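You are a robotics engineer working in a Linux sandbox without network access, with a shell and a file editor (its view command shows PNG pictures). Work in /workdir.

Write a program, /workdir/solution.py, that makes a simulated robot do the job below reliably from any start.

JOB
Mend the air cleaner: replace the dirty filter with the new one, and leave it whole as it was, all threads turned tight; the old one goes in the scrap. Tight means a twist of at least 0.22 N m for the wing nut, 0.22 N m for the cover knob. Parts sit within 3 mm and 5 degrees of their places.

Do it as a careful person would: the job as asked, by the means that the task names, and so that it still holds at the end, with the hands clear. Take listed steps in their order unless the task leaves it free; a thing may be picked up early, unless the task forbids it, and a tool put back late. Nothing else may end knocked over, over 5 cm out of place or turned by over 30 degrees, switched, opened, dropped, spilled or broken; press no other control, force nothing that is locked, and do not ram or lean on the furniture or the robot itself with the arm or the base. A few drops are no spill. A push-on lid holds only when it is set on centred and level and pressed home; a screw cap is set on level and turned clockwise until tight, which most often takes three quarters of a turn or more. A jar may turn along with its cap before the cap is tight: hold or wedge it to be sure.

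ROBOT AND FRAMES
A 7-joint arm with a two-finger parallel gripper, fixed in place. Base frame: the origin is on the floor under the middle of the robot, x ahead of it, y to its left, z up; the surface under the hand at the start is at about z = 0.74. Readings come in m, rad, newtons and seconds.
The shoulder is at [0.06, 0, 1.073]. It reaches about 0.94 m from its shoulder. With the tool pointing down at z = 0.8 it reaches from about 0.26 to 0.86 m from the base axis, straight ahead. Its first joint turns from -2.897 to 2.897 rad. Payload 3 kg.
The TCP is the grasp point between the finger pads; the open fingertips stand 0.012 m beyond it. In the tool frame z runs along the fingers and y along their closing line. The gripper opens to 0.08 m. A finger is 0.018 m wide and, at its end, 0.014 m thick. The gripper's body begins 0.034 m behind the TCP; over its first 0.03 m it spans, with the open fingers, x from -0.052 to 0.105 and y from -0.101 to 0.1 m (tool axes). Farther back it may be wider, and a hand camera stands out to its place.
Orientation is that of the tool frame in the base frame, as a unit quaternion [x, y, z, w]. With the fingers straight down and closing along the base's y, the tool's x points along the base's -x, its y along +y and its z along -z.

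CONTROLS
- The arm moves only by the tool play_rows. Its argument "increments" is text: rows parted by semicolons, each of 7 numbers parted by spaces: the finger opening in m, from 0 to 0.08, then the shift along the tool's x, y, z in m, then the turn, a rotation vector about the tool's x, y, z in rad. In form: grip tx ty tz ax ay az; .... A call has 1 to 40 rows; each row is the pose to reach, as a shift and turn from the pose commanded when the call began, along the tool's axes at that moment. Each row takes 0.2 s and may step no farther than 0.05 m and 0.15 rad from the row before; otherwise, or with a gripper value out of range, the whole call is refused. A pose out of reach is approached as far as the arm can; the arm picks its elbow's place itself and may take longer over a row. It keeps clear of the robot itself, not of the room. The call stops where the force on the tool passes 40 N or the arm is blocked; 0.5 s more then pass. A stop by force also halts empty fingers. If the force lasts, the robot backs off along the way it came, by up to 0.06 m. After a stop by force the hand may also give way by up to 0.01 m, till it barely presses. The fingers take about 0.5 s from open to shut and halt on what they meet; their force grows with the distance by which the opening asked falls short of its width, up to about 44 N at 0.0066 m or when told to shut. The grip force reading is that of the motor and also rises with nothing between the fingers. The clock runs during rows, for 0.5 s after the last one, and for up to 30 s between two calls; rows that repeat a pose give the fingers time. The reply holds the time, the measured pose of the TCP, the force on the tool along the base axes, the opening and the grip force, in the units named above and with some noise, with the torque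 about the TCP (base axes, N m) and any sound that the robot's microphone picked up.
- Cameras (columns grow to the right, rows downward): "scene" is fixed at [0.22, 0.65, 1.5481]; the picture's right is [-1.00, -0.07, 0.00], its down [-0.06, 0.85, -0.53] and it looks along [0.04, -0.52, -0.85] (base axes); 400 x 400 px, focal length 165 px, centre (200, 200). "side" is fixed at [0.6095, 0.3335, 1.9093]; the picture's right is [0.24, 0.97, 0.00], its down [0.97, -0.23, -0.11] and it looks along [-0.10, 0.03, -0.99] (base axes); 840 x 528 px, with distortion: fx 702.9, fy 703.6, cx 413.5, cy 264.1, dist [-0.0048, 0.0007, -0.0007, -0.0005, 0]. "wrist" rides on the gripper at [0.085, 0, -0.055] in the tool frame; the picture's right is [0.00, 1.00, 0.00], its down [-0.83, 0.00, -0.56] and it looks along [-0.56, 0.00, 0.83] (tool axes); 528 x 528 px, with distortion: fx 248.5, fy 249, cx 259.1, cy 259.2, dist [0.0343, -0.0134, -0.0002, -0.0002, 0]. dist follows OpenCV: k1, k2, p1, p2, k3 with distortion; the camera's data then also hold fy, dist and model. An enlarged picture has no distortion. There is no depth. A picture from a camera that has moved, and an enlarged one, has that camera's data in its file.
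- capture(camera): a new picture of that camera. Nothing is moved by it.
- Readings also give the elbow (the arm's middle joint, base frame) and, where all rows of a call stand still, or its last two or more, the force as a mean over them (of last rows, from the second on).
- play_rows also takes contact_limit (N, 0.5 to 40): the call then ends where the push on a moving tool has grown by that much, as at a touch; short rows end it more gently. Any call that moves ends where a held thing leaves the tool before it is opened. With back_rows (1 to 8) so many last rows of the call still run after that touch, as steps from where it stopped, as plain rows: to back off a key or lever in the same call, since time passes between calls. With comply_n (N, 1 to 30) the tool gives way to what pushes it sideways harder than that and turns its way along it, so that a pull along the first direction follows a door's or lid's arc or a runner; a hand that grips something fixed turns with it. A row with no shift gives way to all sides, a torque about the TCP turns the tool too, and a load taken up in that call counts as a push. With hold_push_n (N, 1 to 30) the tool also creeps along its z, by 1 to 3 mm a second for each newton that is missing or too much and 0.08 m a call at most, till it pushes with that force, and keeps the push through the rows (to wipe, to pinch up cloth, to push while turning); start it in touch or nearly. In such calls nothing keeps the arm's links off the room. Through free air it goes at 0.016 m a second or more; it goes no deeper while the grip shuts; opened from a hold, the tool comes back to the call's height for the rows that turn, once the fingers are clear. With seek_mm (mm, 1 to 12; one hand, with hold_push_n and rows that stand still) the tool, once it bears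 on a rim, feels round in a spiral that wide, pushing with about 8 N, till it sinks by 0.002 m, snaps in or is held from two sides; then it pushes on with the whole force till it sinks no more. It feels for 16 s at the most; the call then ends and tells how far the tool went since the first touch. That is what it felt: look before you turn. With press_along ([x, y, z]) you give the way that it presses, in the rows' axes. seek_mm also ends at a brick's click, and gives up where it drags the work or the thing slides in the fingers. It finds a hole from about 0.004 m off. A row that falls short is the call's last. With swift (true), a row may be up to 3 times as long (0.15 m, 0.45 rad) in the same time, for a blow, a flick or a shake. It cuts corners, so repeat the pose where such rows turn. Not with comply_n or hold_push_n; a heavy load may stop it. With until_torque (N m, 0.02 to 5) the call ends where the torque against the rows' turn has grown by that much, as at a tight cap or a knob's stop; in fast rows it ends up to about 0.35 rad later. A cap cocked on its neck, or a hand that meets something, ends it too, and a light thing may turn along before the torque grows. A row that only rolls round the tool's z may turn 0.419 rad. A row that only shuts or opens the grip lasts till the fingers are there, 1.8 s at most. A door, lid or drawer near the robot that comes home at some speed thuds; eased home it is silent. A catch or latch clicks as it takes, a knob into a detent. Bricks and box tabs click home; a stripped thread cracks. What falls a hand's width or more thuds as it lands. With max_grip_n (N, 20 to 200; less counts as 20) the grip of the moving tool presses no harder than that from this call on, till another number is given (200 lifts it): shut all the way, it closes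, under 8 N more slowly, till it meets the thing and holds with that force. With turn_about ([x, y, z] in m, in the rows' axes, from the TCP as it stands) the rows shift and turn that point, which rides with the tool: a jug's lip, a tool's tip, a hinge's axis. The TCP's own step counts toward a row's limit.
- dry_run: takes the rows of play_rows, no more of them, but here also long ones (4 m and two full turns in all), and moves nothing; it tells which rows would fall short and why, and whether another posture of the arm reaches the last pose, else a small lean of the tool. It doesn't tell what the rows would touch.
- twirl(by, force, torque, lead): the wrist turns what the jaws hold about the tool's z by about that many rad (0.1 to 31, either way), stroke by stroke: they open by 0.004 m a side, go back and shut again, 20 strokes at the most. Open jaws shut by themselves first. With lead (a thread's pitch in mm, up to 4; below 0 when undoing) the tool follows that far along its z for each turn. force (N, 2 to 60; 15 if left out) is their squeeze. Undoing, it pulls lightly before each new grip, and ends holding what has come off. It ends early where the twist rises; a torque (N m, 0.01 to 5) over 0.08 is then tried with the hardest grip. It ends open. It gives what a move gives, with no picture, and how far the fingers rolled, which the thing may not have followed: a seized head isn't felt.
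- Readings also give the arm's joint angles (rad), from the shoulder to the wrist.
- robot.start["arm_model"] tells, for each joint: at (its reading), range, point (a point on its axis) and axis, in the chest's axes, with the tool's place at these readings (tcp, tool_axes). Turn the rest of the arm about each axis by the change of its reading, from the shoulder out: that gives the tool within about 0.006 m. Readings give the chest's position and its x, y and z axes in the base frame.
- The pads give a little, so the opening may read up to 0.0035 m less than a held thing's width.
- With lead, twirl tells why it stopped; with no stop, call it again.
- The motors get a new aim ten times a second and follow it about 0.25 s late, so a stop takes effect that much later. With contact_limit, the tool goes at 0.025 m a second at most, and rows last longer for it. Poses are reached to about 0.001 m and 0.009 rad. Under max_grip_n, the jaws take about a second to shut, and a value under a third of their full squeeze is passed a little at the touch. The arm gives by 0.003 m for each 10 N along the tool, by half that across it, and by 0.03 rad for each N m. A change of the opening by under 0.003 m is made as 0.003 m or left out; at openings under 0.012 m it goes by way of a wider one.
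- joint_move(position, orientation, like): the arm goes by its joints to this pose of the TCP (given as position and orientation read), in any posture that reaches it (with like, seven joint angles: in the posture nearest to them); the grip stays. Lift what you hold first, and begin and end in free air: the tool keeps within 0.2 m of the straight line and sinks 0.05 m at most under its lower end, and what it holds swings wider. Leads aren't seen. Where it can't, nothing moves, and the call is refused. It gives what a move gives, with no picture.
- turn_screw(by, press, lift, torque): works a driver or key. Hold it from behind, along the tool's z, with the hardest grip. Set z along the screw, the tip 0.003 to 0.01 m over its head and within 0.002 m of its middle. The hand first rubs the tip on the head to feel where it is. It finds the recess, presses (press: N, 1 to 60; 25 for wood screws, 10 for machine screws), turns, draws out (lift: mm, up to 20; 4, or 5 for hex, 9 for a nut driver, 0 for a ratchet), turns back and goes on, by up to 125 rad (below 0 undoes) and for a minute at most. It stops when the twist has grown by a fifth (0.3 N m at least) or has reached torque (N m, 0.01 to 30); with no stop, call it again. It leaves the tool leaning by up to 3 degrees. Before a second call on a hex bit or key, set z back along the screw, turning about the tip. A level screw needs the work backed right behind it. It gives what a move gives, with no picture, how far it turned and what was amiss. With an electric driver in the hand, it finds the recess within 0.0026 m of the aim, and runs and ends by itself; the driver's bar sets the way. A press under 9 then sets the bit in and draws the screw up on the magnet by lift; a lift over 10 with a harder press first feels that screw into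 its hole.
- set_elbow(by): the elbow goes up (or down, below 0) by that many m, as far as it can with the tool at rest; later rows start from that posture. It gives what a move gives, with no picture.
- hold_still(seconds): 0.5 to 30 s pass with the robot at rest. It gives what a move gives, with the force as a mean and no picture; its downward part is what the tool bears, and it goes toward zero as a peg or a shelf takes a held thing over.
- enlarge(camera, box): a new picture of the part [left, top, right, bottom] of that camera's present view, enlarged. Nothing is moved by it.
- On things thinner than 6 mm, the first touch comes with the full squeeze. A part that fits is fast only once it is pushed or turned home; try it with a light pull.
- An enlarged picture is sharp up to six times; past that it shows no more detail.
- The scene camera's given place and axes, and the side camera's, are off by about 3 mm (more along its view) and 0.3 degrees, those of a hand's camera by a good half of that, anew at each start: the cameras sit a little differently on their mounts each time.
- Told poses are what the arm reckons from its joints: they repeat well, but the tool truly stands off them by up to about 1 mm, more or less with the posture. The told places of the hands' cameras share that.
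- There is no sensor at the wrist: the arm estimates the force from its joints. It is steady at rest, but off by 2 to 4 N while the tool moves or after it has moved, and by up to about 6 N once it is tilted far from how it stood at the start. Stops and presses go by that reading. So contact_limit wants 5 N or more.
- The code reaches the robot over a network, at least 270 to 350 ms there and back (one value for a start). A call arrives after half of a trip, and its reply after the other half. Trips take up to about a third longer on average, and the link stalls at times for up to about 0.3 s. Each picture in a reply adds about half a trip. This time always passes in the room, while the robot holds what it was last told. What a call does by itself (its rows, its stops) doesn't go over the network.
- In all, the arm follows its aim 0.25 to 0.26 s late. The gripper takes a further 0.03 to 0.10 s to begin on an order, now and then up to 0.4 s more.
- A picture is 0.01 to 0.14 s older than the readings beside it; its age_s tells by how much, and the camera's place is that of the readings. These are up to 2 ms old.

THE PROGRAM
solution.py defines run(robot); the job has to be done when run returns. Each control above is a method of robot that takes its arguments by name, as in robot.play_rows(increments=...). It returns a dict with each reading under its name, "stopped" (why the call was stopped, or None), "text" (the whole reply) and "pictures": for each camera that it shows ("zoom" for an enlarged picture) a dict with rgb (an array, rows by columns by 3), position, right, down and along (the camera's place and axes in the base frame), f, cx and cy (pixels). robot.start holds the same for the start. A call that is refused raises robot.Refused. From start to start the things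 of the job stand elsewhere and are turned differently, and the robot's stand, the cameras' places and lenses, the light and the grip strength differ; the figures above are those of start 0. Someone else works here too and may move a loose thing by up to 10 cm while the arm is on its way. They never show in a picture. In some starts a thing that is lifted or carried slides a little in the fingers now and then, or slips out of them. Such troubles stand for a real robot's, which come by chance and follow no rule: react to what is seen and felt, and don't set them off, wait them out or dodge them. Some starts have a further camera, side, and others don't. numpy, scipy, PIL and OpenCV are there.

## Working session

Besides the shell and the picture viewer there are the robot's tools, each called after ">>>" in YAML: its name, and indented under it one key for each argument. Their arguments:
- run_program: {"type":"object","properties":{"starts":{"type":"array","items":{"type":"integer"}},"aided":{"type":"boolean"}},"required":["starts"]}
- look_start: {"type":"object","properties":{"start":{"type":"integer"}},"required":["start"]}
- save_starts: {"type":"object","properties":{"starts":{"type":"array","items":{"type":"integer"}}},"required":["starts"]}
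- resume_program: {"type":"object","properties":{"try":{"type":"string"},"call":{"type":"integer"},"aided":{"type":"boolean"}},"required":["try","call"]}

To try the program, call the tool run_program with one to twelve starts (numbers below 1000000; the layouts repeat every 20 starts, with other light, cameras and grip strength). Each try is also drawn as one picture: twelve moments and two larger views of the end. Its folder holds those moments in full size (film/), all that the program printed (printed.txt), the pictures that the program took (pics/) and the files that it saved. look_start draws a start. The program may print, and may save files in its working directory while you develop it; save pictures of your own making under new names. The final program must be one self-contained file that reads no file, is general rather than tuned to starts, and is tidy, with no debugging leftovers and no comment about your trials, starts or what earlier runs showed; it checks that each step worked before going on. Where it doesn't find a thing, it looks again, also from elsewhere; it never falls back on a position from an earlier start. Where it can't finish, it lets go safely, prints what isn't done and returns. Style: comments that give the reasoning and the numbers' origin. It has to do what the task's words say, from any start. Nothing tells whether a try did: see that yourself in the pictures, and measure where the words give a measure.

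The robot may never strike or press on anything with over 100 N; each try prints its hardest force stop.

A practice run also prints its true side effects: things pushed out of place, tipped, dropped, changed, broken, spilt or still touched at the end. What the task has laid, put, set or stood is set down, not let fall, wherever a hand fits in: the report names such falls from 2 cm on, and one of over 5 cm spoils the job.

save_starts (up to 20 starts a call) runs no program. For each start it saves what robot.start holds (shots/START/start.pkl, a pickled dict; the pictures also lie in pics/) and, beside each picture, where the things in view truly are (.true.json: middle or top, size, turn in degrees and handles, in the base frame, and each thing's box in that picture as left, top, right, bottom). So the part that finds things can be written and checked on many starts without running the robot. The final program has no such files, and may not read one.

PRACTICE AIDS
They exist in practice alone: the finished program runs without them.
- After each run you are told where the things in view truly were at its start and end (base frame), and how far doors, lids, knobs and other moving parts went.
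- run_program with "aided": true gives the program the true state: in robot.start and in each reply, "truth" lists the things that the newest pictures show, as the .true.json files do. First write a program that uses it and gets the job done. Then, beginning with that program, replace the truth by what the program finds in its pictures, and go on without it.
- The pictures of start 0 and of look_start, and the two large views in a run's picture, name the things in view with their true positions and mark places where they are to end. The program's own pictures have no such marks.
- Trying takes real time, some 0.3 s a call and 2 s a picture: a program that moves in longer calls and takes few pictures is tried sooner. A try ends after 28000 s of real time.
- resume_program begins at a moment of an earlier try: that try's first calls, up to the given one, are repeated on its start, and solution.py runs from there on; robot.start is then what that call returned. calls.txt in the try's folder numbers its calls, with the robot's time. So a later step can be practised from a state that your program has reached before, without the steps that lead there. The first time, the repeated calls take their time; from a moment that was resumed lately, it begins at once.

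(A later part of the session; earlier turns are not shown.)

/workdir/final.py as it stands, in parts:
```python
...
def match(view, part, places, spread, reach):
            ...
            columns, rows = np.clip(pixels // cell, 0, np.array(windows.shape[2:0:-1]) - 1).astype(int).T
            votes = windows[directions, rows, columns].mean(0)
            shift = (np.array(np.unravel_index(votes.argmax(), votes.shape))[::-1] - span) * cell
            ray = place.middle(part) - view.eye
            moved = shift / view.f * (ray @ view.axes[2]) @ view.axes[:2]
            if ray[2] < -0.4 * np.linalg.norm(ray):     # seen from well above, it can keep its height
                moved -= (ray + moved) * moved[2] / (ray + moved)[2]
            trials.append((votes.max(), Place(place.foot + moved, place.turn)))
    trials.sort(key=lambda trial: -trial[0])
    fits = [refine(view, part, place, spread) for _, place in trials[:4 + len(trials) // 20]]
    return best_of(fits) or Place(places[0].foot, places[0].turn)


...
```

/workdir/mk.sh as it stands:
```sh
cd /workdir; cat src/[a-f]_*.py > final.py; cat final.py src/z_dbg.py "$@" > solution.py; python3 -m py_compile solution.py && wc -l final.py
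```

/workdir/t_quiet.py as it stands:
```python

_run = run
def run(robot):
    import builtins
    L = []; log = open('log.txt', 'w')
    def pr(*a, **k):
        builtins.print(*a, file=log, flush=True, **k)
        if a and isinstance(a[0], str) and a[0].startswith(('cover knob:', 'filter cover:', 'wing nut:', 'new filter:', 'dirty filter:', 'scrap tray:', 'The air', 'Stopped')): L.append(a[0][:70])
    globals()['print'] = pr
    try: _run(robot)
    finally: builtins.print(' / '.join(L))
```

```bash
cd /workdir && sed -n 850,1230p final.py
```

```text
    def blocks(self):
        return self.fixed_blocks() + self.loose_blocks()

    def locate(self, view, part):
        """Looks for a part where it was, on the stud, and wherever the whole picture shows something like it."""
        others = {other: place for other, place in self.at.items() if other is not part and TRAY not in (part, other)}
        guesses = [self.at[part]] if part in self.at else []
        if part is self.part:
            guesses.append(Place(self.on_stud(part.seat + part.thread), Rot.identity()))
        points = [point for point in self.eyes.sightings(view, part, others) if self.is_over_bench(point) and
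                  all(apart(point, place.middle(other)) > 0.7 * other.radius for other, place in others.items())]
        # What has left the fingers over the stud may hang on its tip.
        points = points[:4] + ([self.on_stud(STUD_TOP - 0.02)] if part is self.part else [])
        places = []
        for place in filter(None, chain((self.eyes.look(part, guess) for guess in guesses),
                                        (self.eyes.identify(part, point) for point in points))):
            # A fit that lies deep within the engine has caught the engine's own edges.
            if clearance(place.middle(part)[None], self.fixed_blocks()) > -0.02:
                places.append(place)
                if place.score > SURE:
                    break
        return best_of(places)

    def seems_in_place(self, view, part):
        middle = self.at[part].middle(part)
        return any(apart(point, middle) < 0.025 for point in self.eyes.sightings(view, part, {})[:2])

    def is_over_bench(self, point):
        """Is the point over the bench, before the leaflet with its pictures of the parts?"""
        ahead, left, _ = Rot.from_euler('z', -self.heading).apply(point - self.stud)
        return -0.36 < ahead < (0.1 if left > 0.1 else 0.3) and np.hypot(*point[:2]) < 0.95

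    def lookout(self, ahead, left, yaw):
        return hand_pose(self.point(ahead, left, 1.02), self.heading + deg(yaw))

    def unwind(self):
        self.arm.unwind(raised(self.lookout(*LOOKOUTS[0]), 0.06))   # a joint move may sink by 0.05 m

    def find(self, wanted):
        """Looks over the bench, from one place after another till the wanted part is found.

        A poor fit has to be seen from two places. Things may have been moved meanwhile, so the first look
        also checks the other loose parts."""
        self.unwind()
        doubtful = []
        for number, lookout in enumerate(LOOKOUTS):
            pose = self.lookout(*lookout)
            if self.way_to(pose) is None:
                continue
            self.travel(pose, OPEN)
            view = self.eyes.view()
            for part in list(self.at) if number == 0 else []:
                if part is not wanted and not self.is_on_stud(part) and not self.seems_in_place(view, part):
                    self.at[part] = self.locate(view, part) or self.at[part]
            place = self.locate(view, wanted)
            if place and (place.score > SURE or any(place.is_like(other) for other in doubtful)):
                self.at[wanted] = place
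                return
            doubtful += [place] if place else []
        if not doubtful:
            raise Trouble('the %s is nowhere to be seen' % wanted.name)
        self.at[wanted] = best_of(doubtful)

    # Ways

    def load(self):
        """Points all through the held part, in the tool frame."""
        if not self.arm.held:
            return np.zeros((0, 3))
        points = np.vstack([self.part.points[::5] * [share, share, 1] for share in (1, 0.5, 0)])
        return self.carried.turn.apply(points) + self.carried.foot

    def way_to(self, goal, then=()):
        """A way that the arm can follow, or None.

        The empty hand passes over everything. A part is carried slowly and no higher than need
        be, so that it comes to no harm if it slips. If the arm cannot turn the hand while it
        is tipped, the hand is levelled for the turn."""
        start, level = self.arm.pose, [1, 1, 1, 1, 0, 0]
        step, floor, margin = (0.015, BENCH + SAG, SAG) if self.arm.held else (0.04, ENGINE_TOP + 0.01, 0.008)
        body = np.vstack([hand_points(self.arm.held or OPEN), self.load()])
        blocks = self.blocks() if self.stud is not None else [Block(start[:3], floor)]
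        for corners in ([goal], [start * level, goal * level, goal]):
            way = np.array([start] + split(start, corners, step))
            for pose in way:
                pose[2] += rise_needed(to_base(pose, body), blocks, floor, margin)
            count = np.arange(len(way))
            way[:, 2] = (way[:, 2] - step * np.abs(count[:, None] - count)).max(1)   # ramps up to each rise
            # The arm cuts corners, so it rests where the way straight up ends and the way down begins.
            way = split(start, [way[0], way[0], *way, way[-1], goal], 1.25 * step)
            if (corners[0] is not goal or not any(map(flips_wrist, way))) and self.arm.can_follow(way + list(then)):
                return way
        return None

    def travel(self, goal, opening=None):
        way = self.way_to(goal)
        if way is None:
            raise Trouble('it is out of reach')
        if opening is not None and self.arm.pose[2] < ENGINE_TOP:
            # The fingers may still be round a part: they keep their opening till they are up.
            self.arm.go(*way, step=0.05)
            self.arm.move(grip=opening)
        else:
            self.arm.go(*way, grip=opening, step=0.05)

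    def choose(self, options, opening, but=None, floor=BENCH):
        """The best of the (cost, pose) options: clear of things, within the wrist's range, and in reach."""
        points, fixed, loose = hand_points(opening), self.fixed_blocks(), self.loose_blocks(but)
        # The fixed blocks are drawn large. For a part within one, the last of the way, which is felt, may lead into it.
        least = -0.013 if but and min(block.aside(self.at[but].middle(but)[None]) for block in fixed) < 0 else -0.001
        ranked = []
        for cost, pose in options:
            hand, near = to_base(pose, points), to_base(backed(pose, HOVER - 0.01), points)
            if WRIST_RANGE[0] <= pose[3] - azimuth(pose) <= WRIST_RANGE[1] and hand[:, 2].min() > floor:
                room = clearance(hand, fixed + loose)
                if room > least and clearance(hand, loose) > -0.001 and clearance(near, fixed + loose) > 0:
                    # Some 0.03 m of room is welcome; under 0.005 m, room outweighs all else.
                    cramped = 20 * max(0, 0.03 - room) + 1000 * max(0, 0.005 - room)
                    ranked.append((cost + cramped + 10 * flips_wrist(pose), pose))
        refused = []
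        for _, pose in sorted(ranked, key=lambda option: option[0]):
            if all(np.abs(pose - other)[3:].max() > deg(20) for other in refused):
                if self.way_to(backed(pose, HOVER), then=[pose]) is not None:
                    return pose
                refused.append(pose)
        raise Trouble('no pose of the hand reaches it')

    # Taking

    def work_yaw(self, part):
        """The hand's yaw at the stud. A tipped hand leans away from the engine, 30 degrees off the forearm's line."""
        return min(self.heading, azimuth(self.stud)) + deg(150) if part.pitch else self.heading

    def grip_for(self, part, pose):
        return part.from_foot if attitude(pose).apply(UP) @ self.at[part].axis > np.cos(deg(62)) else part.grip

    def grip_pose(self, part, grip, yaw, pitch, lean=0.0):
        """The pose next to these angles that closes square to the part's axis, and along the nut's wings."""
        place = self.at[part]
        axis = place.axis if place.tilt > LEVEL else UP
        line = attitude([0, 0, 0, yaw, pitch, lean]).apply([0, 1, 0])
        if part is NUT:     # level, so that both fingers get down to the wings of a lying nut
            wings = place.turn.apply([0, 1, 0]) * [1, 1, 0]
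            line = wings * np.copysign(1, wings @ line)
        else:
            line = line - axis * (line @ axis)
        line /= np.linalg.norm(line) + 1e-9
        lean = np.arcsin(np.clip(-line[2] / np.cos(pitch), -1, 1))
        yaw += wrap(azimuth(line) - np.arctan2(np.cos(lean), -np.sin(lean) * np.sin(pitch)) - yaw)
        pose = hand_pose(place.foot + place.axis * grip.height + line * grip.aside, yaw, pitch, lean, part.depth)
        # The pads are large enough to take a low part up to 0.013 m off their middle.
        return raised(pose, np.clip(BENCH + 0.0005 - to_base(pose, hand_points(grip.gape))[:, 2].min(), 0, 0.013))

    def plan_grip(self, part):
        """The pose and the opening for taking a part.

        The best grip holds it as it is put on. The next best lets it be set down most nearly upright."""
        place = self.at[part]
        level = place.tilt < LEVEL
        yaws = self.heading + deg(np.arange(-120, 200, 90 if part is NUT else 15))
        if level and self.is_on_stud(part) and part is not NUT:
            yaws = [self.work_yaw(part)]
        options = []
        for yaw, pitch in product(yaws, deg([0, 20, 35, -20]) if level else PITCHES):
            pose = self.grip_pose(part, part.grip, yaw, pitch)
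            pose = self.grip_pose(part, self.grip_for(part, pose), *pose[3:])
            # The part has to stay before the gripper's body.
            if abs(pose[5]) < deg(25) and to_tool(pose, place.points(part))[:, 2].min() > -0.032:
                upright = upright_pitch(attitude(pose).inv().apply(UP if level else place.axis))
                swing = abs(wrap(upright - part.pitch))
                tilt_left = abs(upright - np.clip(upright, PITCHES[1], PITCHES[-2]))
                failures = sum(np.abs(pose - other)[3:].max() < deg(20) for other in self.failed)
                options.append((3 * (swing > deg(3)) + 0.3 * swing + 3 * tilt_left + abs(pose[5])
                                + 0.1 * abs(pose[3] - self.work_yaw(part)) + 0.5 * failures, pose))
        try:
            pose, less = self.choose(options, part.grip.gape, but=part), 0.0
        except Trouble:     # in a tight corner, 0.004 m on each side of the part has to do
            pose, less = self.choose(options, part.grip.gape - 0.01, but=part), 0.01
        return pose, self.grip_for(part, pose).gape - less

    def hover(self, part, pose, gape):
        """Stops short of the pose and takes a close look at the part."""
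        self.gape = gape
        self.travel(backed(pose, HOVER), gape)
        place = self.eyes.look(part, self.at[part])
        if place is None:
            raise Trouble('it is not where it was')
        self.at[part] = place
        return place

    def close_in(self, pose):
        self.arm.go(backed(pose, HOVER - 0.01))
        if not self.arm.lower(pose):
            raise Trouble('something is in the way of the fingers')

    def take_hold(self, part):
        """Notes that the part is in the hand, and how."""
        place, hand = self.at.pop(part), self.arm.measured()
        self.part, self.carried = part, Place(to_tool(hand, place.foot), attitude(hand).inv() * place.turn)
        self.check_hold()

    def check_hold(self):
        seen = self.eyes.look_in_hand(self.part, self.carried)
        self.carried = seen or self.carried
        return seen is not None

    def pushing_poses(self, part, way):
        """(cost, pose) options in which one of the open fingers can take the part along the way.

        Best, it reaches down behind the part; if there is no room for that, it presses on its top."""
        points, blocks = self.at[part].points(part), self.fixed_blocks() + self.loose_blocks(part)
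        top, ahead, hand = points[:, 2].max(), way / np.linalg.norm(way), hand_points(OPEN)
        for (depth, behind), side in product(((0.03, True), (0.016, True), (0.005, False)), (-1, 1)):
            low = max(top - depth, BENCH + 0.003)
            upper = points[points[:, 2] > low - 0.003]
            edges, tip = ConvexHull(upper[:, :2]).equations, hand[(hand[:, 2] > -0.001) & (hand[:, 1] * side > 0)]
            for yaw, pitch, lean in product(range(-105, 200, 20), (0, 20, 40, -20), (0, 20, -20)):
                pose = np.r_[0, 0, 0, self.heading + deg(yaw), deg(pitch), deg(lean)]
                corners = to_base(pose, tip)
                pose[:3] = np.r_[(upper.mean(0) - corners.mean(0))[:2], low - corners[:, 2].min()]
                if behind:
                    pose[:3] -= ahead * ((to_base(pose, tip) @ ahead).max() - (upper @ ahead).min() + 0.006)
                body = to_base(pose, hand)
                gap = (body[body[:, 2] < top + 0.003, :2] @ edges[:, :2].T + edges[:, 2]).max(1).min()
                fits = gap > 0.003 or not behind
                if fits and all(clearance(body + share * way, blocks) > 0 for share in (0.2, 0.5, 1)):
                    yield abs(pose[4]) + abs(pose[5]) - 30 * depth + 6 * (not behind), pose

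    def push_clear(self, part):
        """Pushes a part that cannot be gripped where it lies 0.11 m toward open bench, and not into other things."""
        blocks, start = self.fixed_blocks() + self.loose_blocks(part), np.r_[self.at[part].middle(part)[:2], BENCH]
        room = min(clearance(start[None], blocks), part.radius) - 0.004
        ways = [way for way in Rot.from_euler('z', deg(np.arange(0, 360, 20))[:, None]).apply([0.11, 0, 0])
                if clearance(np.linspace(start, start + way, 8), blocks) > room]
        for way in sorted(ways, key=lambda way: crowding(start + way, blocks)):
            try:
                pose = self.choose(self.pushing_poses(part, way), OPEN, but=part)
            except Trouble:
                continue
            self.travel(raised(pose, 0.035), OPEN)
            if self.arm.lower(pose):
                self.arm.move(self.arm.pose + np.r_[way, 0, 0, 0], step=0.004, contact_limit=20)
            else:   # a finger on its top creeps over it, and would come off on the whole way
                self.arm.press(self.arm.pose + np.r_[way / 2, 0, 0, 0], 5)
            self.arm.move(raised(self.arm.pose, 0.035))
            break
        self.failed = []

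    def pick(self, part):
        movable = apart(self.at[part].middle(part), self.stud) > part.radius     # not caught on the stud
        try:
            if movable and len(self.failed) >= 2:
                raise Trouble('no grip gets it where it lies')
            planned, gape = self.plan_grip(part)
        except Trouble:
            if movable:
                self.push_clear(part)
            raise
        self.failed.append(planned)
        grip, axis = self.grip_for(part, planned), self.at[part].axis
        place = self.hover(part, planned, gape)
        pose = self.grip_pose(part, grip, *planned[3:])
        if np.abs(pose - planned)[3:].max() > deg(15) or place.axis @ axis < np.cos(deg(30)):
            raise Trouble('it lies otherwise than it seemed')
        self.close_in(pose)
        if not self.arm.shut_on(grip.width):
            raise Trouble('the fingers did not get it')
        self.failed = []
        self.take_hold(part)

    def is_held_straight(self):
        """A screw is turned about the hand's axis; for other parts the hand can make up for a small swing."""
        slack = deg(2.5 if self.part.thread else 6)
        return abs(upright_pitch(self.carried.axis) - self.part.pitch) < slack and abs(self.carried.axis[1]) < deg(4)

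    def fetch(self, part):
        """Picks a part up, setting it down and taking it anew till it is held straight."""
        for _ in range(6):
            self.pick(part)
            if self.is_held_straight():
                return
            self.park()
            self.unwind()
        raise Trouble('it cannot be taken straight')

    # Setting down

    def holding_pose(self, foot, yaw, pitch=None):
        """The pose that has the held part's foot at this point, with the part upright unless a pitch is given."""
        if pitch is None:
            pitch = upright_pitch(self.carried.axis)
            if abs(pitch - self.part.pitch) < deg(1.5):     # no more than the pictures' error
                pitch = self.part.pitch
        pose = np.r_[0, 0, 0, yaw, pitch, 0]
        pose[:3] = foot - attitude(pose).apply(self.carried.foot)
        return pose

    def resting_pose(self, spot, yaw, pitch):
        """The pose that has the held part's lowest point on the surface, and its middle over the spot."""
        turn = attitude([0, 0, 0, yaw, pitch, 0]) * self.carried.turn
        return self.holding_pose(resting(self.part, spot, turn).foot, yaw, pitch)

    def set_down(self, spot):
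        """Stands the held part on the spot, as nearly upright as the hand can hold it there.

        A part that will still lie is laid across the arm's direction, where the hand can be tipped both ways."""
        arm, part = self.arm, self.part
        self.shunned.append(spot)
        upright = upright_pitch(self.carried.axis)
        best = np.clip(upright, PITCHES[0], PITCHES[-1])
        if abs(upright - best) > deg(60):   # it would topple, and might roll right over: lay it as it comes to rest
            best = np.clip(upright - np.copysign(deg(part.tilts[-1]), upright), PITCHES[0], PITCHES[-1])
        options = [(10 * abs(pitch - best) + 0.1 * abs(yaw - arm.pose[3])
                    + 3 * (abs(pitch - upright) > UPRIGHT) * abs(np.cos(yaw - azimuth(spot))),
                    self.resting_pose(spot, yaw, pitch))
                   for yaw in arm.pose[3] + deg(np.arange(-270, 271, 15)) for pitch in [best, *PITCHES[::2]]]
        pose = self.choose(options, self.gape, floor=spot[2])
        self.travel(raised(pose, SAG))
        for _ in range(2):
            # An early touch may mean that it has slid in the fingers. Where that cannot be seen, the touch has to do.
            slack = 0.006 if self.check_hold() else SAG + 0.002
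            if arm.lower(self.resting_pose(spot, *pose[3:5]), beyond=0.012, slack=slack):
                self.shunned = []
                return self.let_go()
        raise Trouble('something is in the way of setting it down')

    def let_go(self):
        """Opens the fingers, rises and checks how the part was left."""
        part, hand = self.part, self.arm.measured()
        place = Place(to_base(hand, self.carried.foot), attitude(hand) * self.carried.turn)
        if place.tilt < 2 * UPRIGHT:    # it settles on its foot
            below = np.r_[place.middle(part)[:2], place.points(part)[:, 2].min()]
            place = Place(below, Rot.from_euler('z', place.yaw))
        self.at[part] = place
        self.arm.release(self.gape)
        self.arm.go(backed(self.arm.pose, HOVER))
        seen = self.eyes.look(part, place)
        if seen and seen.score > SURE:
            self.at[part] = seen
        else:
            self.find(part)

    def park(self):
        """Sets the held part on the bench: near the stud, but with room for the hand, and well in reach."""
        blocks = self.blocks() + [Block(spot, 1.0) for spot in self.shunned]
        upright = abs(upright_pitch(self.carried.axis) - self.part.pitch) < UPRIGHT
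        spots = [self.point(ahead, left, BENCH)
                 for ahead, left in product(np.arange(-0.23, -0.02, 0.02), np.arange(-0.34, 0.35, 0.02))]
        self.set_down(min(spots, key=lambda spot: apart(spot, self.stud) + 8 * crowding(spot, blocks, upright)))


class Mender(Handler):
    """The steps of the job."""

    def __init__(self, robot):
        super().__init__(robot)
        self.screwed = {KNOB, NUT}      # the parts whose threads are engaged
        self.filter_line = None         # the stud as the tipped hand finds it
        self.wings = 0.0                # the yaw of the nut's wings, in degrees from the heading

    # Finding the cleaner

    def find_cleaner(self):
        """The cleaner is the yellow knob next to the red engine. The pictures at hand are tried first, then the
        hand looks round."""
        home = self.arm.pose
        views = [View(picture) for picture in self.robot.start['pictures'].values()]
        for swing in deg([0, 35, -35, 70, -70, 105, -105]):
            if swing:
                self.stud = None
                pose = np.r_[Rot.from_euler('z', swing).apply(home[:3]), azimuth(home) + swing, 0, 0]
                if self.way_to(pose) is None:
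                    continue
                self.travel(pose)
                views = [self.eyes.view()]
            guesses = [(contrast, point, *shroud_bearing(view, point)) for view in views
                       for contrast, point in patches(view, view.coloured(KNOB.colour), 0.87, KNOB.radius)]
            # A whole knob has a contrast of over 0.3, and the shroud's near edge covers over 0.002 m2.
            guesses = [guess for guess in guesses if guess[0] > 0.18 and guess[3] > 0.001]
            for _, self.stud, self.heading, _ in sorted(guesses, key=lambda guess: -guess[0])[:3]:
                self.heading = azimuth(self.stud) + wrap(self.heading - azimuth(self.stud))
```

```bash
cd /workdir && sed -n 1230,1575p final.py
```

```text
                self.heading = azimuth(self.stud) + wrap(self.heading - azimuth(self.stud))
                if self.confirm_cleaner():
                    return
        raise GiveUp('the air cleaner is nowhere to be seen')

    def confirm_cleaner(self):
        """Looks from the first lookout. That depends on the heading, which shows best from there: so twice."""
        for _ in range(2):
            pose = self.lookout(*LOOKOUTS[0])
            if self.way_to(pose) is None:
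                return False
            self.travel(pose, OPEN)
            knob = self.eyes.look(KNOB, Place(self.on_stud(KNOB.seat), Rot.identity()), reach=0.025)
            if knob is None or abs(knob.foot[2] - KNOB.seat) > 0.01:
                return False
            self.stud = knob.foot
            self.heading += wrap(shroud_bearing(self.eyes.view(), self.stud)[0] - self.heading)
        self.at = {part: Place(self.on_stud(part.seat), Rot.identity()) for part in (OLD, NUT, COVER, KNOB)}
        self.at[TRAY] = Place(self.point(0, TRAY_LEFT, BENCH), Rot.from_euler('z', self.heading))
        return True

    def measure_stud(self):
        """The stud is needed to half a millimetre, so the camera is calibrated on the knob from four sides."""
        sights = []
        for turn, height in ((170, 0.045), (170, 0.015), (90, 0.08), (0, 0.015), (0, 0.045), (-80, 0.045)):
            pose = self.knob_pose(height, turn)
            if sights:
                self.arm.go(pose)
            else:
                self.travel(pose, OPEN)
            view = self.eyes.close_view(KNOB, self.at[KNOB].middle(KNOB), 0.008)
            places = standing(KNOB, self.on_stud(KNOB.seat))
            place = self.eyes.fit(view, KNOB, places, [0.01] * 3 + [0.005, 0.005, 0.1], 0.012)
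            if place.score > SEEN:
                sights.append((view.axes, view.eye, place.foot))
        if len(sights) < 4:
            raise Trouble('it cannot be seen well enough')
        self.stud = self.eyes.calibrate(sights)
        for part in (OLD, NUT, COVER, KNOB):
            self.at[part].foot = self.on_stud(part.seat)

    # Threads

    def is_fast(self):
        """A light pull tells whether the thread holds the gripped part."""
        start = self.arm.pose
        fast = self.arm.feel(raised(start, 0.005))
        if fast:
            self.arm.move(start)
        return fast

    def is_tight(self, nudge, opening, least):
        """Nudges the screw on till the twist has been over the least twice; the pads creep back in between.

        The arm's reading of the twist has an offset that stays while it turns one way; it shows with the jaws open."""
        arm = self.arm
        grip = arm.grip
        arm.move(grip=opening)
        offset = arm.reading['ft_torque'][2]
        arm.move(grip=grip)
        count = 0
        for _ in range(8):
            nudge()
            count += arm.reading['ft_torque'][2] - offset > least
            if count == 2:
                return True
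        return False

    def rise_of(self, part):
        return np.clip(self.at[part].foot[2] - part.seat, 0, part.thread)

    def come_free(self, part, yaw):
        """Notes that the gripped screw has come off its thread."""
        self.screwed.remove(part)
        foot = self.arm.measured()[:3] - UP * part.grip.height
        self.at[part] = Place(foot, Rot.from_euler('z', yaw))
        self.take_hold(part)

    # The knob (1 mm a turn) is gripped and turned. The wrist swings from -80 to 160 degrees.

    def knob_pose(self, rise, turn):
        return hand_pose(self.on_stud(KNOB.seat + KNOB.grip.height + rise), azimuth(self.stud) + deg(turn))

    def reach_knob(self, turn):
        self.hover(KNOB, self.knob_pose(0, turn), KNOB.grip.gape)
        rise = self.rise_of(KNOB)
        self.close_in(self.knob_pose(rise, turn))
        return rise

    def unscrew_knob(self):
        arm = self.arm
        rise = self.reach_knob(-80)
        for _ in range(20):     # twice what the thread needs
            if not arm.shut_on(KNOB.grip.width):
                raise Trouble('the fingers did not get it')
            self.part = KNOB
            arm.roll(deg(240), 0.0)
            if not self.is_fast():
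                return self.come_free(KNOB, 0.0)
            arm.held = None
            arm.roll(self.knob_pose(0, -80)[3] - arm.pose[3], 0.046)
            rise = min(rise + 0.001 * 240 / 360, KNOB.thread)
            arm.go(self.knob_pose(rise, -80))
        raise Trouble('it does not come off')

    def tighten_knob(self):
        """The pads slip on the knob at 0.45 N m or more, so it cannot be overdone; 0.35 leaves a margin both ways."""
        arm = self.arm
        rise = self.reach_knob(160)
        for _ in range(18):
            rise -= 0.001 * 200 / 360
            arm.go(self.knob_pose(max(rise, 0), 160))
            stopped = arm.roll(deg(-200), 0.0, until_torque=0.5, max_grip_n=200)
            if (stopped or rise < -0.0015) and self.is_tight(lambda: arm.roll(deg(-7), 0.0), 0.046, 0.35):
                return
            arm.roll(self.knob_pose(0, 160)[3] - arm.pose[3], 0.046)
        raise Trouble('it does not get tight')

    # The nut (1.25 mm a turn) would snap out of a grip on its wing tips. It is pushed round
    # instead, with the fingers 0.028 m apart: then they bear on the wings' sides, and the wings
    # lead the hand by 41 degrees. The hand leans away from the shroud as it turns.

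    def nut_pose(self, rise, turn):
        lean = deg(8) * np.clip(1.41 * np.sin(deg(turn)), -1, 1)
        return hand_pose(self.on_stud(NUT.seat + 0.014 + rise), self.heading + deg(turn), lean=lean, depth=0.006)

    def nut_turn(self):
        return np.degrees(self.arm.pose[3] - self.heading)

    def nut_swing(self, rise, turn, **options):
        now = self.nut_turn()
        turns = np.linspace(now, turn, 2 + int(abs(turn - now) / (16 if options.get('swift') else 8)))
        return self.arm.move(self.arm.pose, *[self.nut_pose(rise, angle) for angle in turns[1:]], **options)

    def nut_stroke(self, rise, way, **options):
        """Swings back with open fingers, closes in 21 degrees behind the wings and pushes them about half a turn."""
        end = 150 if way > 0 else -50
        start = self.wings - way * 62
        start += 180 * np.round((end - way * 180 - start) / 180 + way * 0.35)
        if self.nut_swing(rise, start, grip=NUT.grip.gape, swift=True):
            raise Trouble('the hand is blocked')
        stopped = self.nut_swing(rise, end, grip=0.028, **options)
        self.note_wings(way, start + way * 62)
        return stopped

    def note_wings(self, way, before):
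        self.wings = before + way * max(0, way * (self.nut_turn() - before) + 41)

    def reach_nut(self):
        place = self.hover(NUT, self.nut_pose(0.005, 0), NUT.grip.gape)
        self.wings = np.degrees(place.yaw - self.heading)
        rise = self.rise_of(NUT)
        self.close_in(self.nut_pose(rise, 0))
        return rise

    def unscrew_nut(self):
        arm = self.arm
        rise = self.reach_nut()
        for _ in range(24):     # twice what the thread needs
            rise += 0.00125 / 2
            height = min(rise, NUT.thread)
            if self.nut_stroke(height, 1):
                raise Trouble('it is stuck')
            if rise > NUT.thread + 0.0007:
                self.nut_swing(height, wrap(self.wings, 180), grip=NUT.grip.gape)
                yaw = arm.pose[3]
                arm.go(hand_pose(self.on_stud(NUT.seat + NUT.grip.height + height), yaw))
                self.part = NUT
                if arm.shut_on(NUT.grip.width, 25) and not self.is_fast():
                    return self.come_free(NUT, yaw)
                arm.release(NUT.grip.gape)
        raise Trouble('it does not come off')

    def tighten_nut(self):
        """The twist grows by 0.02 N m a degree once the nut is down; twice the twist asked for leaves a margin."""
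        rise = self.reach_nut()
        for _ in range(20):
            rise = max(rise - 0.00125 / 2, 0)
            if self.nut_stroke(rise, -1, until_torque=0.5):
                before = self.nut_turn() - 41 + wrap(self.wings - self.nut_turn() + 41, 180)
                if self.is_tight(lambda: self.nut_swing(rise, self.nut_turn() - 7), NUT.grip.gape, 0.45):
                    return
                self.note_wings(-1, before)
        raise Trouble('it does not get tight')

    # Putting on

    def thread_on(self, yaw):
        """Lowers the held part over the stud, down to its seat or to the start of its thread."""
        arm, part = self.arm, self.part
        line = self.filter_line if part is NEW and self.filter_line is not None else self.stud[:2]
        over, home = np.r_[line, STUD_TOP + SAG], np.r_[line, part.seat + part.thread]
        self.travel(self.holding_pose(over, yaw))
        if not self.check_hold() or not self.is_held_straight():
            raise Trouble('it has shifted in the fingers')
        arm.go(self.holding_pose(np.r_[line, STUD_TOP + 0.004], yaw))
        goal = self.holding_pose(home, yaw)
        for _ in range(3):
            if arm.lower(goal, beyond=0.004):
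                return
            # It bears on the stud's tip or a shoulder: feel round for the hole.
            arm.press(arm.pose, 8, seek_mm=4)
            self.check_hold()
            goal[:3] = *arm.pose[:2], self.holding_pose(home, yaw)[2]
        raise Trouble('it does not go down the stud')

    def start_thread(self, swing):
        """Turns the held screw about its own axis till a pull shows that the thread has caught."""
        arm = self.arm
        for _ in range(3):
            arm.move(raised(arm.pose, -0.001))
            foot, pitch = to_base(arm.pose, self.carried.foot), arm.pose[4]
            yaws = arm.pose[3] - np.linspace(0, swing, 1 + int(swing / 0.13))
            poses = [self.holding_pose(foot, yaw, pitch) for yaw in yaws]
            arm.move(*poses)
            if self.is_fast():
                self.screwed.add(self.part)
                return
            arm.move(*poses[::-1])
        raise Trouble('its thread does not catch')

    # The steps

    def is_in_tray(self, part):
        tray = self.at[TRAY]
        inside = tray.turn.inv().apply(self.at[part].middle(part) - tray.foot)
        return np.all(np.abs(inside[:2]) < (0.055, 0.07))

    def is_put_away(self, part):
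        """Does the part lie on the tray's floor if it is the dirty filter, and else on the bench?"""
        place = self.at[part]
        return place.points(part)[:, 2].min() < TRAY_FLOOR + 0.008 and self.is_in_tray(part) == (part is OLD)

    def take_off(self, part):
        """Takes a part off the cleaner, and sets it on the bench or, if it is the dirty filter, in the tray."""
        if part is OLD:
            self.find(TRAY)
        if self.is_put_away(part):
            return
        if part in self.screwed:
            self.unscrew_knob() if part is KNOB else self.unscrew_nut()
        else:
            seated = self.is_seated(part)
            self.pick(part)
            if part is OLD and seated and self.filter_line is None:
                # The arm's errors differ with its posture, so the new filter goes where the old one was held.
                self.filter_line = to_base(self.arm.measured(), self.carried.foot)[:2]
            if part is OLD and seated:
                # It is carried over open bench: what falls beside the intake pipe is hard to get at.
                aside = self.holding_pose(self.point(-0.11, 0, 0.81), *self.arm.pose[3:5])
                if self.way_to(aside):
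                    self.travel(aside)
        if part is OLD:
            self.set_down(np.r_[self.at[TRAY].foot[:2], TRAY_FLOOR])
        else:
            self.park()
        if not self.is_put_away(part):
            raise Trouble('it did not stay where it was set')

    def is_seated(self, part):
        """A filter or cover that rides on the dish's rim or the stud is over 0.006 m too high."""
        place, slack = self.at[part], 0.0025 if part.thread else 0.004
        return apart(place.foot, self.stud) < 0.003 and abs(place.foot[2] - part.seat) < slack and place.tilt < deg(4)

    def put_on(self, part):
        """Puts a part on the cleaner, and turns it tight if it has a thread."""
        if not self.is_on_stud(part):
            self.find(part)
        if part not in self.screwed and (part.thread or not self.is_seated(part)):
            self.fetch(part)
            yaw, swing = {KNOB: (azimuth(self.stud) + deg(160), deg(240)), NUT: (self.heading + deg(45), deg(80))}.get(
                part, (self.work_yaw(part), 0))
            self.thread_on(yaw)
            if part.thread:
                self.start_thread(swing)
            self.let_go()
        if part in self.screwed:
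            self.tighten_knob() if part is KNOB else self.tighten_nut()
            self.arm.release(self.gape)
            self.arm.go(raised(self.arm.pose, HOVER))
            self.at[part] = self.eyes.look(part, Place(self.on_stud(part.seat), Rot.identity())) or self.at[part]
            if not self.is_seated(part):
                self.take_off(part)
        if not self.is_seated(part):
            raise Trouble('it does not sit on its seat')

    def check_scrap(self, part):
        self.find(part)
        self.take_off(part)

    def free_hand(self):
        """Sets down what the hand holds, unless it is on its thread, and opens the fingers."""
        if self.arm.held and self.part not in self.screwed:
            if self.way_to(self.lookout(*LOOKOUTS[0])) is None:
                self.unwind()
            self.check_hold()
            self.park()
        else:
            self.arm.release(self.gape)

    def persist(self, step, part):
        """Tries a step till it works. After a trouble, the hand is freed and the part is looked for anew."""
        for attempt in range(TRIES):
            try:
                if attempt:
                    self.free_hand()
                    self.find(part)
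                    if not self.is_on_stud(part):
                        self.screwed.discard(part)
                return step(part)
            except Trouble as trouble:
                print('%s: %s' % (part.name, trouble))
        raise GiveUp('the %s gave trouble again and again' % part.name)

    def withdraw(self):
        """Lets go and rises. A part that cannot be carried off is lowered till it rests on something."""
        arm = self.arm
        with suppress(Trouble):
            self.free_hand()
        with suppress(Trouble):
            if arm.held:
                arm.feel(raised(arm.pose, BENCH - arm.pose[2]))
                arm.release(self.gape)
        with suppress(Trouble):
            arm.go(raised(arm.pose, max(0, ENGINE_TOP + 0.08 - arm.pose[2])))

    def mend(self):
        steps = [('take off the %s', self.take_off, part) for part in (KNOB, COVER, NUT)]
        steps += [('scrap the %s', self.take_off, OLD)]
        steps += [('put on the %s', self.put_on, part) for part in (NEW, NUT, COVER, KNOB)]
        steps += [('see that the %s is in the scrap', self.check_scrap, OLD)]
        try:
            self.find_cleaner()
            self.persist(self.find, NEW)
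            self.persist(lambda part: self.measure_stud(), KNOB)
            while steps:
                self.persist(*steps[0][1:])
                steps.pop(0)
            print('The air cleaner is mended.')
        except (GiveUp, Trouble) as reason:
            print('Stopped, as %s. Still to do: %s.' % (reason, ', '.join(text % part.name for text, _, part in steps)))
        self.withdraw()


def run(robot):
    Mender(robot).mend()
```

```bash
cd /workdir && grep -ln "trials" src/*.py && sed -i 's/\btrials\b/ranked/g; s/lambda trial: -trial\[0\]/lambda entry: -entry[0]/' src/[a-f]_*.py && sh mk.sh t_quiet.py; cp final.py solution.py; sed -n 640,660p solution.py; awk 'length>120' solution.py | wc -l; python -m pyflakes solution.py 2>&1 | head; grep -ci "trial" solution.py; md5sum solution.py
```

```text
src/d_view.py
1575 final.py
    maps -= 0.5 * np.roll(maps, 4, axis=0)      # clutter has edges in all directions
    span = int(reach * view.f / np.linalg.norm(places[0].foot - view.eye) / cell) + 1
    maps = np.pad(maps, ((0, 0), (span, span + 1), (span, span + 1)))
    windows = sliding_window_view(maps, (2 * span + 1,) * 2, (1, 2))
    ranked = []
    for place in places:
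        _, pixels, normals = view.outline(part, place, step=8.0)
        if len(pixels) >= 12:
            directions = np.round(np.arctan2(normals[:, 1], normals[:, 0]) * 8 / np.pi).astype(int) % 8
            columns, rows = np.clip(pixels // cell, 0, np.array(windows.shape[2:0:-1]) - 1).astype(int).T
            votes = windows[directions, rows, columns].mean(0)
            shift = (np.array(np.unravel_index(votes.argmax(), votes.shape))[::-1] - span) * cell
            ray = place.middle(part) - view.eye
            moved = shift / view.f * (ray @ view.axes[2]) @ view.axes[:2]
            if ray[2] < -0.4 * np.linalg.norm(ray):     # seen from well above, it can keep its height
                moved -= (ray + moved) * moved[2] / (ray + moved)[2]
            ranked.append((votes.max(), Place(place.foot + moved, place.turn)))
    ranked.sort(key=lambda entry: -entry[0])
    fits = [refine(view, part, place, spread) for _, place in ranked[:4 + len(ranked) // 20]]
    return best_of(fits) or Place(places[0].foot, places[0].turn)

0
python3.13: No module named pyflakes
0
7790f20f1c2e9ab751ab2dcb9a2bc221  solution.py
```

>>> run_program:
  starts: [4016,4017,4018,4019,4020,4021,4022,4023,4024,4025,4026,4027]

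```text
start 4016: the program ran to its end; ended at 1100 s after 525 calls; force stops 0; side effects: none; picture: runs/047_start4016/film.png
truly, at the start (base frame, m): filter middle [0.259, 0.699, 0.756], turned 167.0 degrees; filter cover middle [0.477, 0.619, 0.817], turned -45.0 degrees; cover knob middle [0.477, 0.619, 0.862], turned -45.0 degrees; scrap top [0.636, 0.46, 0.744], turned -45.0 degrees
truly, at the end (base frame, m): filter middle [0.477, 0.62, 0.8], turned -149.0 degrees; filter cover middle [0.477, 0.618, 0.817], turned -38.0 degrees; cover knob middle [0.477, 0.619, 0.862], turned 11.0 degrees; dirty filter middle [0.64, 0.463, 0.76], turned 168.0 degrees; scrap top [0.636, 0.46, 0.744], turned -45.0 degrees; scrap tray middle [0.636, 0.46, 0.755], turned -45.0 degrees
dirty filter: it slipped in the fingers
filter cover: it is not where it was
filter cover: it slipped in the fingers
cover knob: it slipped in the fingers
The air cleaner is mended.

start 4017: the program ran to its end; ended at 951 s after 414 calls; force stops 0; side effects: none; picture: runs/047_start4017/film.png
truly, at the start (base frame, m): filter middle [0.286, 0.67, 0.756], turned -82.0 degrees; filter cover middle [0.442, 0.513, 0.817], turned -45.0 degrees; cover knob middle [0.442, 0.513, 0.862], turned -45.0 degrees; scrap top [0.601, 0.354, 0.744], turned -45.0 degrees
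truly, at the end (base frame, m): filter middle [0.442, 0.514, 0.8], turned -82.0 degrees; filter cover middle [0.443, 0.512, 0.817], turned -45.0 degrees; cover knob middle [0.442, 0.513, 0.862], turned -32.0 degrees; dirty filter middle [0.605, 0.356, 0.76], turned -60.0 degrees; scrap top [0.601, 0.354, 0.744], turned -45.0 degrees; scrap tray middle [0.601, 0.354, 0.755], turned -45.0 degrees
The air cleaner is mended.

start 4018: the program ran to its end; ended at 1049 s after 538 calls; force stops 1, the hardest at 40 N; side effects: none; picture: runs/047_start4018/film.png
truly, at the start (base frame, m): filter middle [0.244, 0.625, 0.756], turned -60.0 degrees; filter cover middle [0.336, 0.548, 0.817], turned -45.0 degrees; cover knob middle [0.336, 0.548, 0.862], turned -45.0 degrees; scrap top [0.495, 0.389, 0.744], turned -45.0 degrees
truly, at the end (base frame, m): filter middle [0.335, 0.547, 0.8], turned -60.0 degrees; filter cover middle [0.335, 0.548, 0.817], turned -63.0 degrees; cover knob middle [0.336, 0.548, 0.862], turned -31.0 degrees; dirty filter middle [0.499, 0.389, 0.76], turned -7.0 degrees; scrap top [0.495, 0.389, 0.744], turned -45.0 degrees; scrap tray middle [0.495, 0.389, 0.755], turned -45.0 degrees
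dirty filter: it slipped in the fingers
dirty filter: something is in the way of the fingers
filter cover: it slipped in the fingers
filter cover: the fingers did not get it
cover knob: it is not where it was
The air cleaner is mended.

start 4019: the program ran to its end; ended at 916 s after 403 calls; force stops 0; side effects: none; picture: runs/047_start4019/film.png
truly, at the start (base frame, m): filter middle [0.21, 0.422, 0.756], turned -22.0 degrees; filter cover middle [0.336, 0.548, 0.817], turned -45.0 degrees; cover knob middle [0.336, 0.548, 0.862], turned -45.0 degrees; scrap top [0.495, 0.389, 0.744], turned -45.0 degrees
truly, at the end (base frame, m): filter middle [0.335, 0.549, 0.8], turned -22.0 degrees; filter cover middle [0.336, 0.548, 0.817], turned -35.0 degrees; cover knob middle [0.336, 0.548, 0.862], turned -44.0 degrees; dirty filter middle [0.499, 0.392, 0.76], turned -60.0 degrees; scrap top [0.495, 0.389, 0.744], turned -45.0 degrees; scrap tray middle [0.495, 0.389, 0.755], turned -45.0 degrees
The air cleaner is mended.

start 4020: the program ran to its end; ended at 923 s after 404 calls; force stops 0; side effects: none; picture: runs/047_start4020/film.png
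truly, at the start (base frame, m): filter middle [0.489, 0.136, 0.756], turned -50.0 degrees; filter cover middle [0.575, 0.2, 0.817], turned -90.0 degrees; cover knob middle [0.575, 0.2, 0.862], turned -90.0 degrees; scrap top [0.575, -0.025, 0.744], turned -90.0 degrees; scrap tray middle [0.575, -0.025, 0.755], turned -90.0 degrees
truly, at the end (base frame, m): filter middle [0.574, 0.2, 0.8], turned -65.0 degrees; filter cover middle [0.574, 0.2, 0.817], turned -86.0 degrees; cover knob middle [0.575, 0.2, 0.862], turned -90.0 degrees; dirty filter middle [0.576, -0.027, 0.76], turned -90.0 degrees; scrap top [0.575, -0.025, 0.744], turned -90.0 degrees; scrap tray middle [0.575, -0.025, 0.755], turned -90.0 degrees
The air cleaner is mended.

start 4021: the program ran to its end; ended at 956 s after 427 calls; force stops 0; side effects: none; picture: runs/047_start4021/film.png
truly, at the start (base frame, m): filter middle [0.301, 0.604, 0.756], turned -130.0 degrees; filter cover middle [0.513, 0.583, 0.817], turned -45.0 degrees; cover knob middle [0.513, 0.583, 0.862], turned -45.0 degrees; scrap top [0.672, 0.424, 0.744], turned -45.0 degrees
truly, at the end (base frame, m): filter middle [0.513, 0.583, 0.8], turned -100.0 degrees; filter cover middle [0.512, 0.583, 0.817], turned -45.0 degrees; cover knob middle [0.513, 0.583, 0.862], turned -59.0 degrees; dirty filter middle [0.675, 0.426, 0.76], turned -60.0 degrees; scrap top [0.672, 0.424, 0.744], turned -45.0 degrees; scrap tray middle [0.672, 0.424, 0.755], turned -45.0 degrees
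new filter: it is not where it was
The air cleaner is mended.

start 4022: the program ran to its end; ended at 1111 s after 457 calls; force stops 0; side effects: none; picture: runs/047_start4022/film.png
truly, at the start (base frame, m): filter middle [0.583, 0.254, 0.756], turned -9.0 degrees; filter cover middle [0.575, 0.1, 0.817], turned -90.0 degrees; cover knob middle [0.575, 0.1, 0.862], turned -90.0 degrees; scrap top [0.575, -0.125, 0.744], turned -90.0 degrees
truly, at the end (base frame, m): filter middle [0.575, 0.101, 0.8], turned 6.0 degrees; filter cover middle [0.575, 0.1, 0.817], turned -92.0 degrees; cover knob middle [0.575, 0.1, 0.862], turned -93.0 degrees; dirty filter middle [0.577, -0.124, 0.76], turned -105.0 degrees; scrap top [0.575, -0.125, 0.744], turned -90.0 degrees; scrap tray middle [0.575, -0.125, 0.755], turned -90.0 degrees
The air cleaner is mended.

start 4023: the program ran to its end; ended at 939 s after 406 calls; force stops 0; side effects: none; picture: runs/047_start4023/film.png
truly, at the start (base frame, m): filter middle [0.121, 0.639, 0.756], turned 172.0 degrees; filter cover middle [0.371, 0.583, 0.817], turned -45.0 degrees; cover knob middle [0.371, 0.583, 0.862], turned -45.0 degrees; scrap top [0.53, 0.424, 0.744], turned -45.0 degrees
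truly, at the end (base frame, m): filter middle [0.372, 0.583, 0.8], turned -157.0 degrees; filter cover middle [0.371, 0.584, 0.817], turned -45.0 degrees; cover knob middle [0.371, 0.583, 0.862], turned -50.0 degrees; dirty filter middle [0.533, 0.426, 0.76], turned -60.0 degrees; scrap top [0.53, 0.424, 0.744], turned -45.0 degrees; scrap tray middle [0.53, 0.424, 0.755], turned -45.0 degrees
The air cleaner is mended.

start 4024: the program ran to its end; ended at 1018 s after 468 calls; force stops 0; side effects: none; picture: runs/047_start4024/film.png
truly, at the start (base frame, m): filter middle [0.178, 0.528, 0.756], turned 149.0 degrees; filter cover middle [0.371, 0.513, 0.817], turned -45.0 degrees; cover knob middle [0.371, 0.513, 0.862], turned -45.0 degrees; scrap top [0.53, 0.354, 0.744], turned -45.0 degrees
truly, at the end (base frame, m): filter middle [0.37, 0.513, 0.8], turned 166.0 degrees; filter cover middle [0.37, 0.513, 0.817], turned -44.0 degrees; cover knob middle [0.371, 0.513, 0.862], turned -31.0 degrees; dirty filter middle [0.532, 0.353, 0.76], turned -57.0 degrees; scrap top [0.53, 0.354, 0.744], turned -45.0 degrees; scrap tray middle [0.53, 0.354, 0.755], turned -45.0 degrees
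dirty filter: it slipped in the fingers
new filter: it slipped in the fingers
The air cleaner is mended.

start 4025: the program ran to its end; ended at 915 s after 400 calls; force stops 0; side effects: none; picture: runs/047_start4025/film.png
truly, at the start (base frame, m): filter middle [0.207, 0.537, 0.756], turned -63.0 degrees; filter cover middle [0.407, 0.548, 0.817], turned -45.0 degrees; cover knob middle [0.407, 0.548, 0.862], turned -45.0 degrees; scrap top [0.566, 0.389, 0.744], turned -45.0 degrees
truly, at the end (base frame, m): filter middle [0.406, 0.549, 0.8], turned -82.0 degrees; filter cover middle [0.406, 0.549, 0.817], turned -50.0 degrees; cover knob middle [0.407, 0.548, 0.862], turned -56.0 degrees; dirty filter middle [0.568, 0.389, 0.76], turned -60.0 degrees; scrap top [0.566, 0.389, 0.744], turned -45.0 degrees; scrap tray middle [0.566, 0.389, 0.755], turned -45.0 degrees
The air cleaner is mended.

start 4026: the program ran to its end; ended at 936 s after 424 calls; force stops 1, the hardest at 40 N; side effects: none; picture: runs/047_start4026/film.png
truly, at the start (base frame, m): filter middle [0.282, 0.734, 0.756], turned 54.0 degrees; filter cover middle [0.407, 0.619, 0.817], turned -45.0 degrees; cover knob middle [0.407, 0.619, 0.862], turned -45.0 degrees; scrap top [0.566, 0.46, 0.744], turned -45.0 degrees
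truly, at the end (base frame, m): filter middle [0.406, 0.619, 0.8], turned 69.0 degrees; filter cover middle [0.406, 0.619, 0.817], turned -45.0 degrees; cover knob middle [0.407, 0.619, 0.862], turned -62.0 degrees; dirty filter middle [0.567, 0.463, 0.76], turned -60.0 degrees; scrap top [0.566, 0.46, 0.744], turned -45.0 degrees; scrap tray middle [0.566, 0.46, 0.755], turned -45.0 degrees
filter cover: the fingers did not get it
The air cleaner is mended.

start 4027: the program ran to its end; ended at 904 s after 402 calls; force stops 0; side effects: none; picture: runs/047_start4027/film.png
truly, at the start (base frame, m): filter middle [0.327, 0.609, 0.756], turned -81.0 degrees; filter cover middle [0.407, 0.477, 0.817], turned -45.0 degrees; cover knob middle [0.407, 0.477, 0.862], turned -45.0 degrees; scrap top [0.566, 0.318, 0.744], turned -45.0 degrees
truly, at the end (base frame, m): filter middle [0.407, 0.477, 0.8], turned -81.0 degrees; filter cover middle [0.407, 0.477, 0.817], turned -45.0 degrees; cover knob middle [0.407, 0.477, 0.862], turned -40.0 degrees; dirty filter middle [0.568, 0.322, 0.76], turned -60.0 degrees; scrap top [0.566, 0.318, 0.744], turned -45.0 degrees; scrap tray middle [0.566, 0.318, 0.755], turned -45.0 degrees
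The air cleaner is mended.
```

View /workdir/runs/047_start4018/film.png

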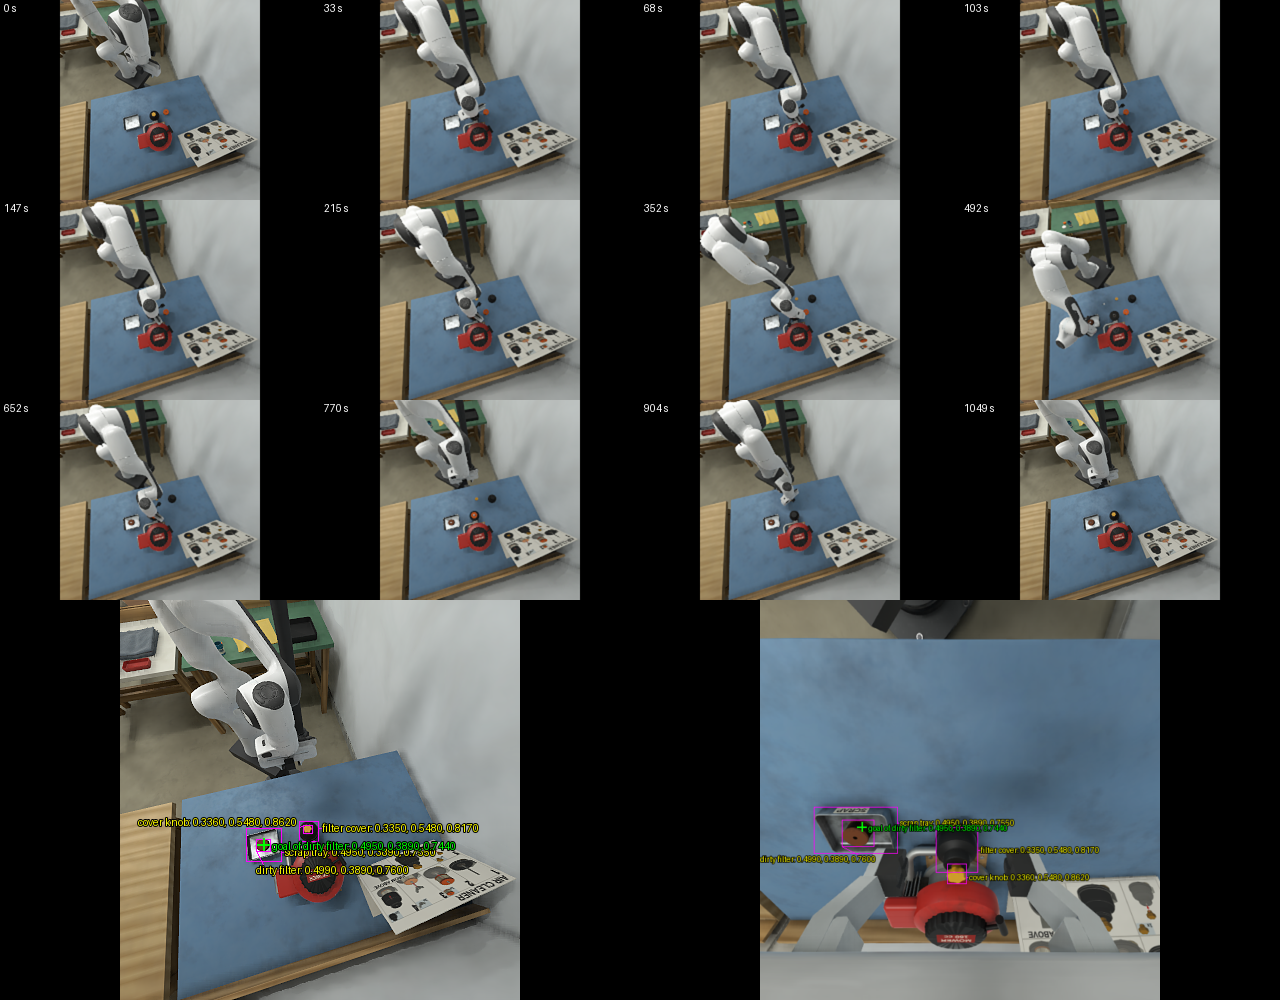

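```bash
cd /workdir && ls runs/047_start4018 && head -c 1200 runs/047_start4018/calls.txt; echo; for s in 4018 4026; do echo == $s; grep -n -iE "force|stopp" runs/047_start$s/calls.txt | grep -viE "contact_limit" | cut -c1-260 | head -8; done
```

```text
calls.txt
film
film.png
pics
printed.txt
solution.py
1 1.3 s dry_run
2 1.6 s dry_run
3 4.6 s play_rows
4 4.8 s enlarge
5 5.4 s capture
6 5.9 s dry_run
7 6.2 s dry_run
8 8.3 s play_rows
9 8.6 s enlarge
10 9.2 s capture
11 10.3 s play_rows
12 11.3 s play_rows
13 12.7 s joint_move
14 13.0 s dry_run
15 13.2 s dry_run
16 15.4 s play_rows
17 15.7 s capture
18 16.2 s enlarge
19 16.8 s dry_run
20 23.2 s play_rows
21 23.4 s enlarge
22 24.7 s play_rows
23 25.0 s enlarge
24 28.0 s play_rows
25 28.3 s enlarge
26 31.6 s play_rows
27 31.8 s enlarge
28 33.1 s play_rows
29 33.4 s enlarge
30 36.4 s play_rows
31 36.7 s enlarge
32 37.3 s dry_run
33 39.2 s play_rows
34 39.5 s enlarge
35 40.8 s play_rows
36 43.3 s play_rows
37 45.0 s play_rows
38 48.5 s play_rows
39 49.8 s play_rows
40 50.8 s play_rows
41 54.4 s play_rows
42 55.4 s play_rows
43 56.5 s play_rows
44 59.9 s play_rows
45 61.2 s play_rows
46 62.2 s play_rows
47 65.6 s play_rows
48 66.6 s play_rows
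49 67.8 s play_rows
50 71.2 s play_rows
51 72.5 s play_rows
52 73.5 s play_rows
53 77.4 s play_rows
54 78.3 s play_rows
55 79.5 s play_rows
56 82.9 s play_rows
57 84.2 s play_rows
58 85.2 s play_rows
59 88.8 s play_rows
60 89.7 s play_rows
61 91.4 s play_rows
62 94.8 s play_rows
63 96.1 s play_rows

== 4018
== 4026
```

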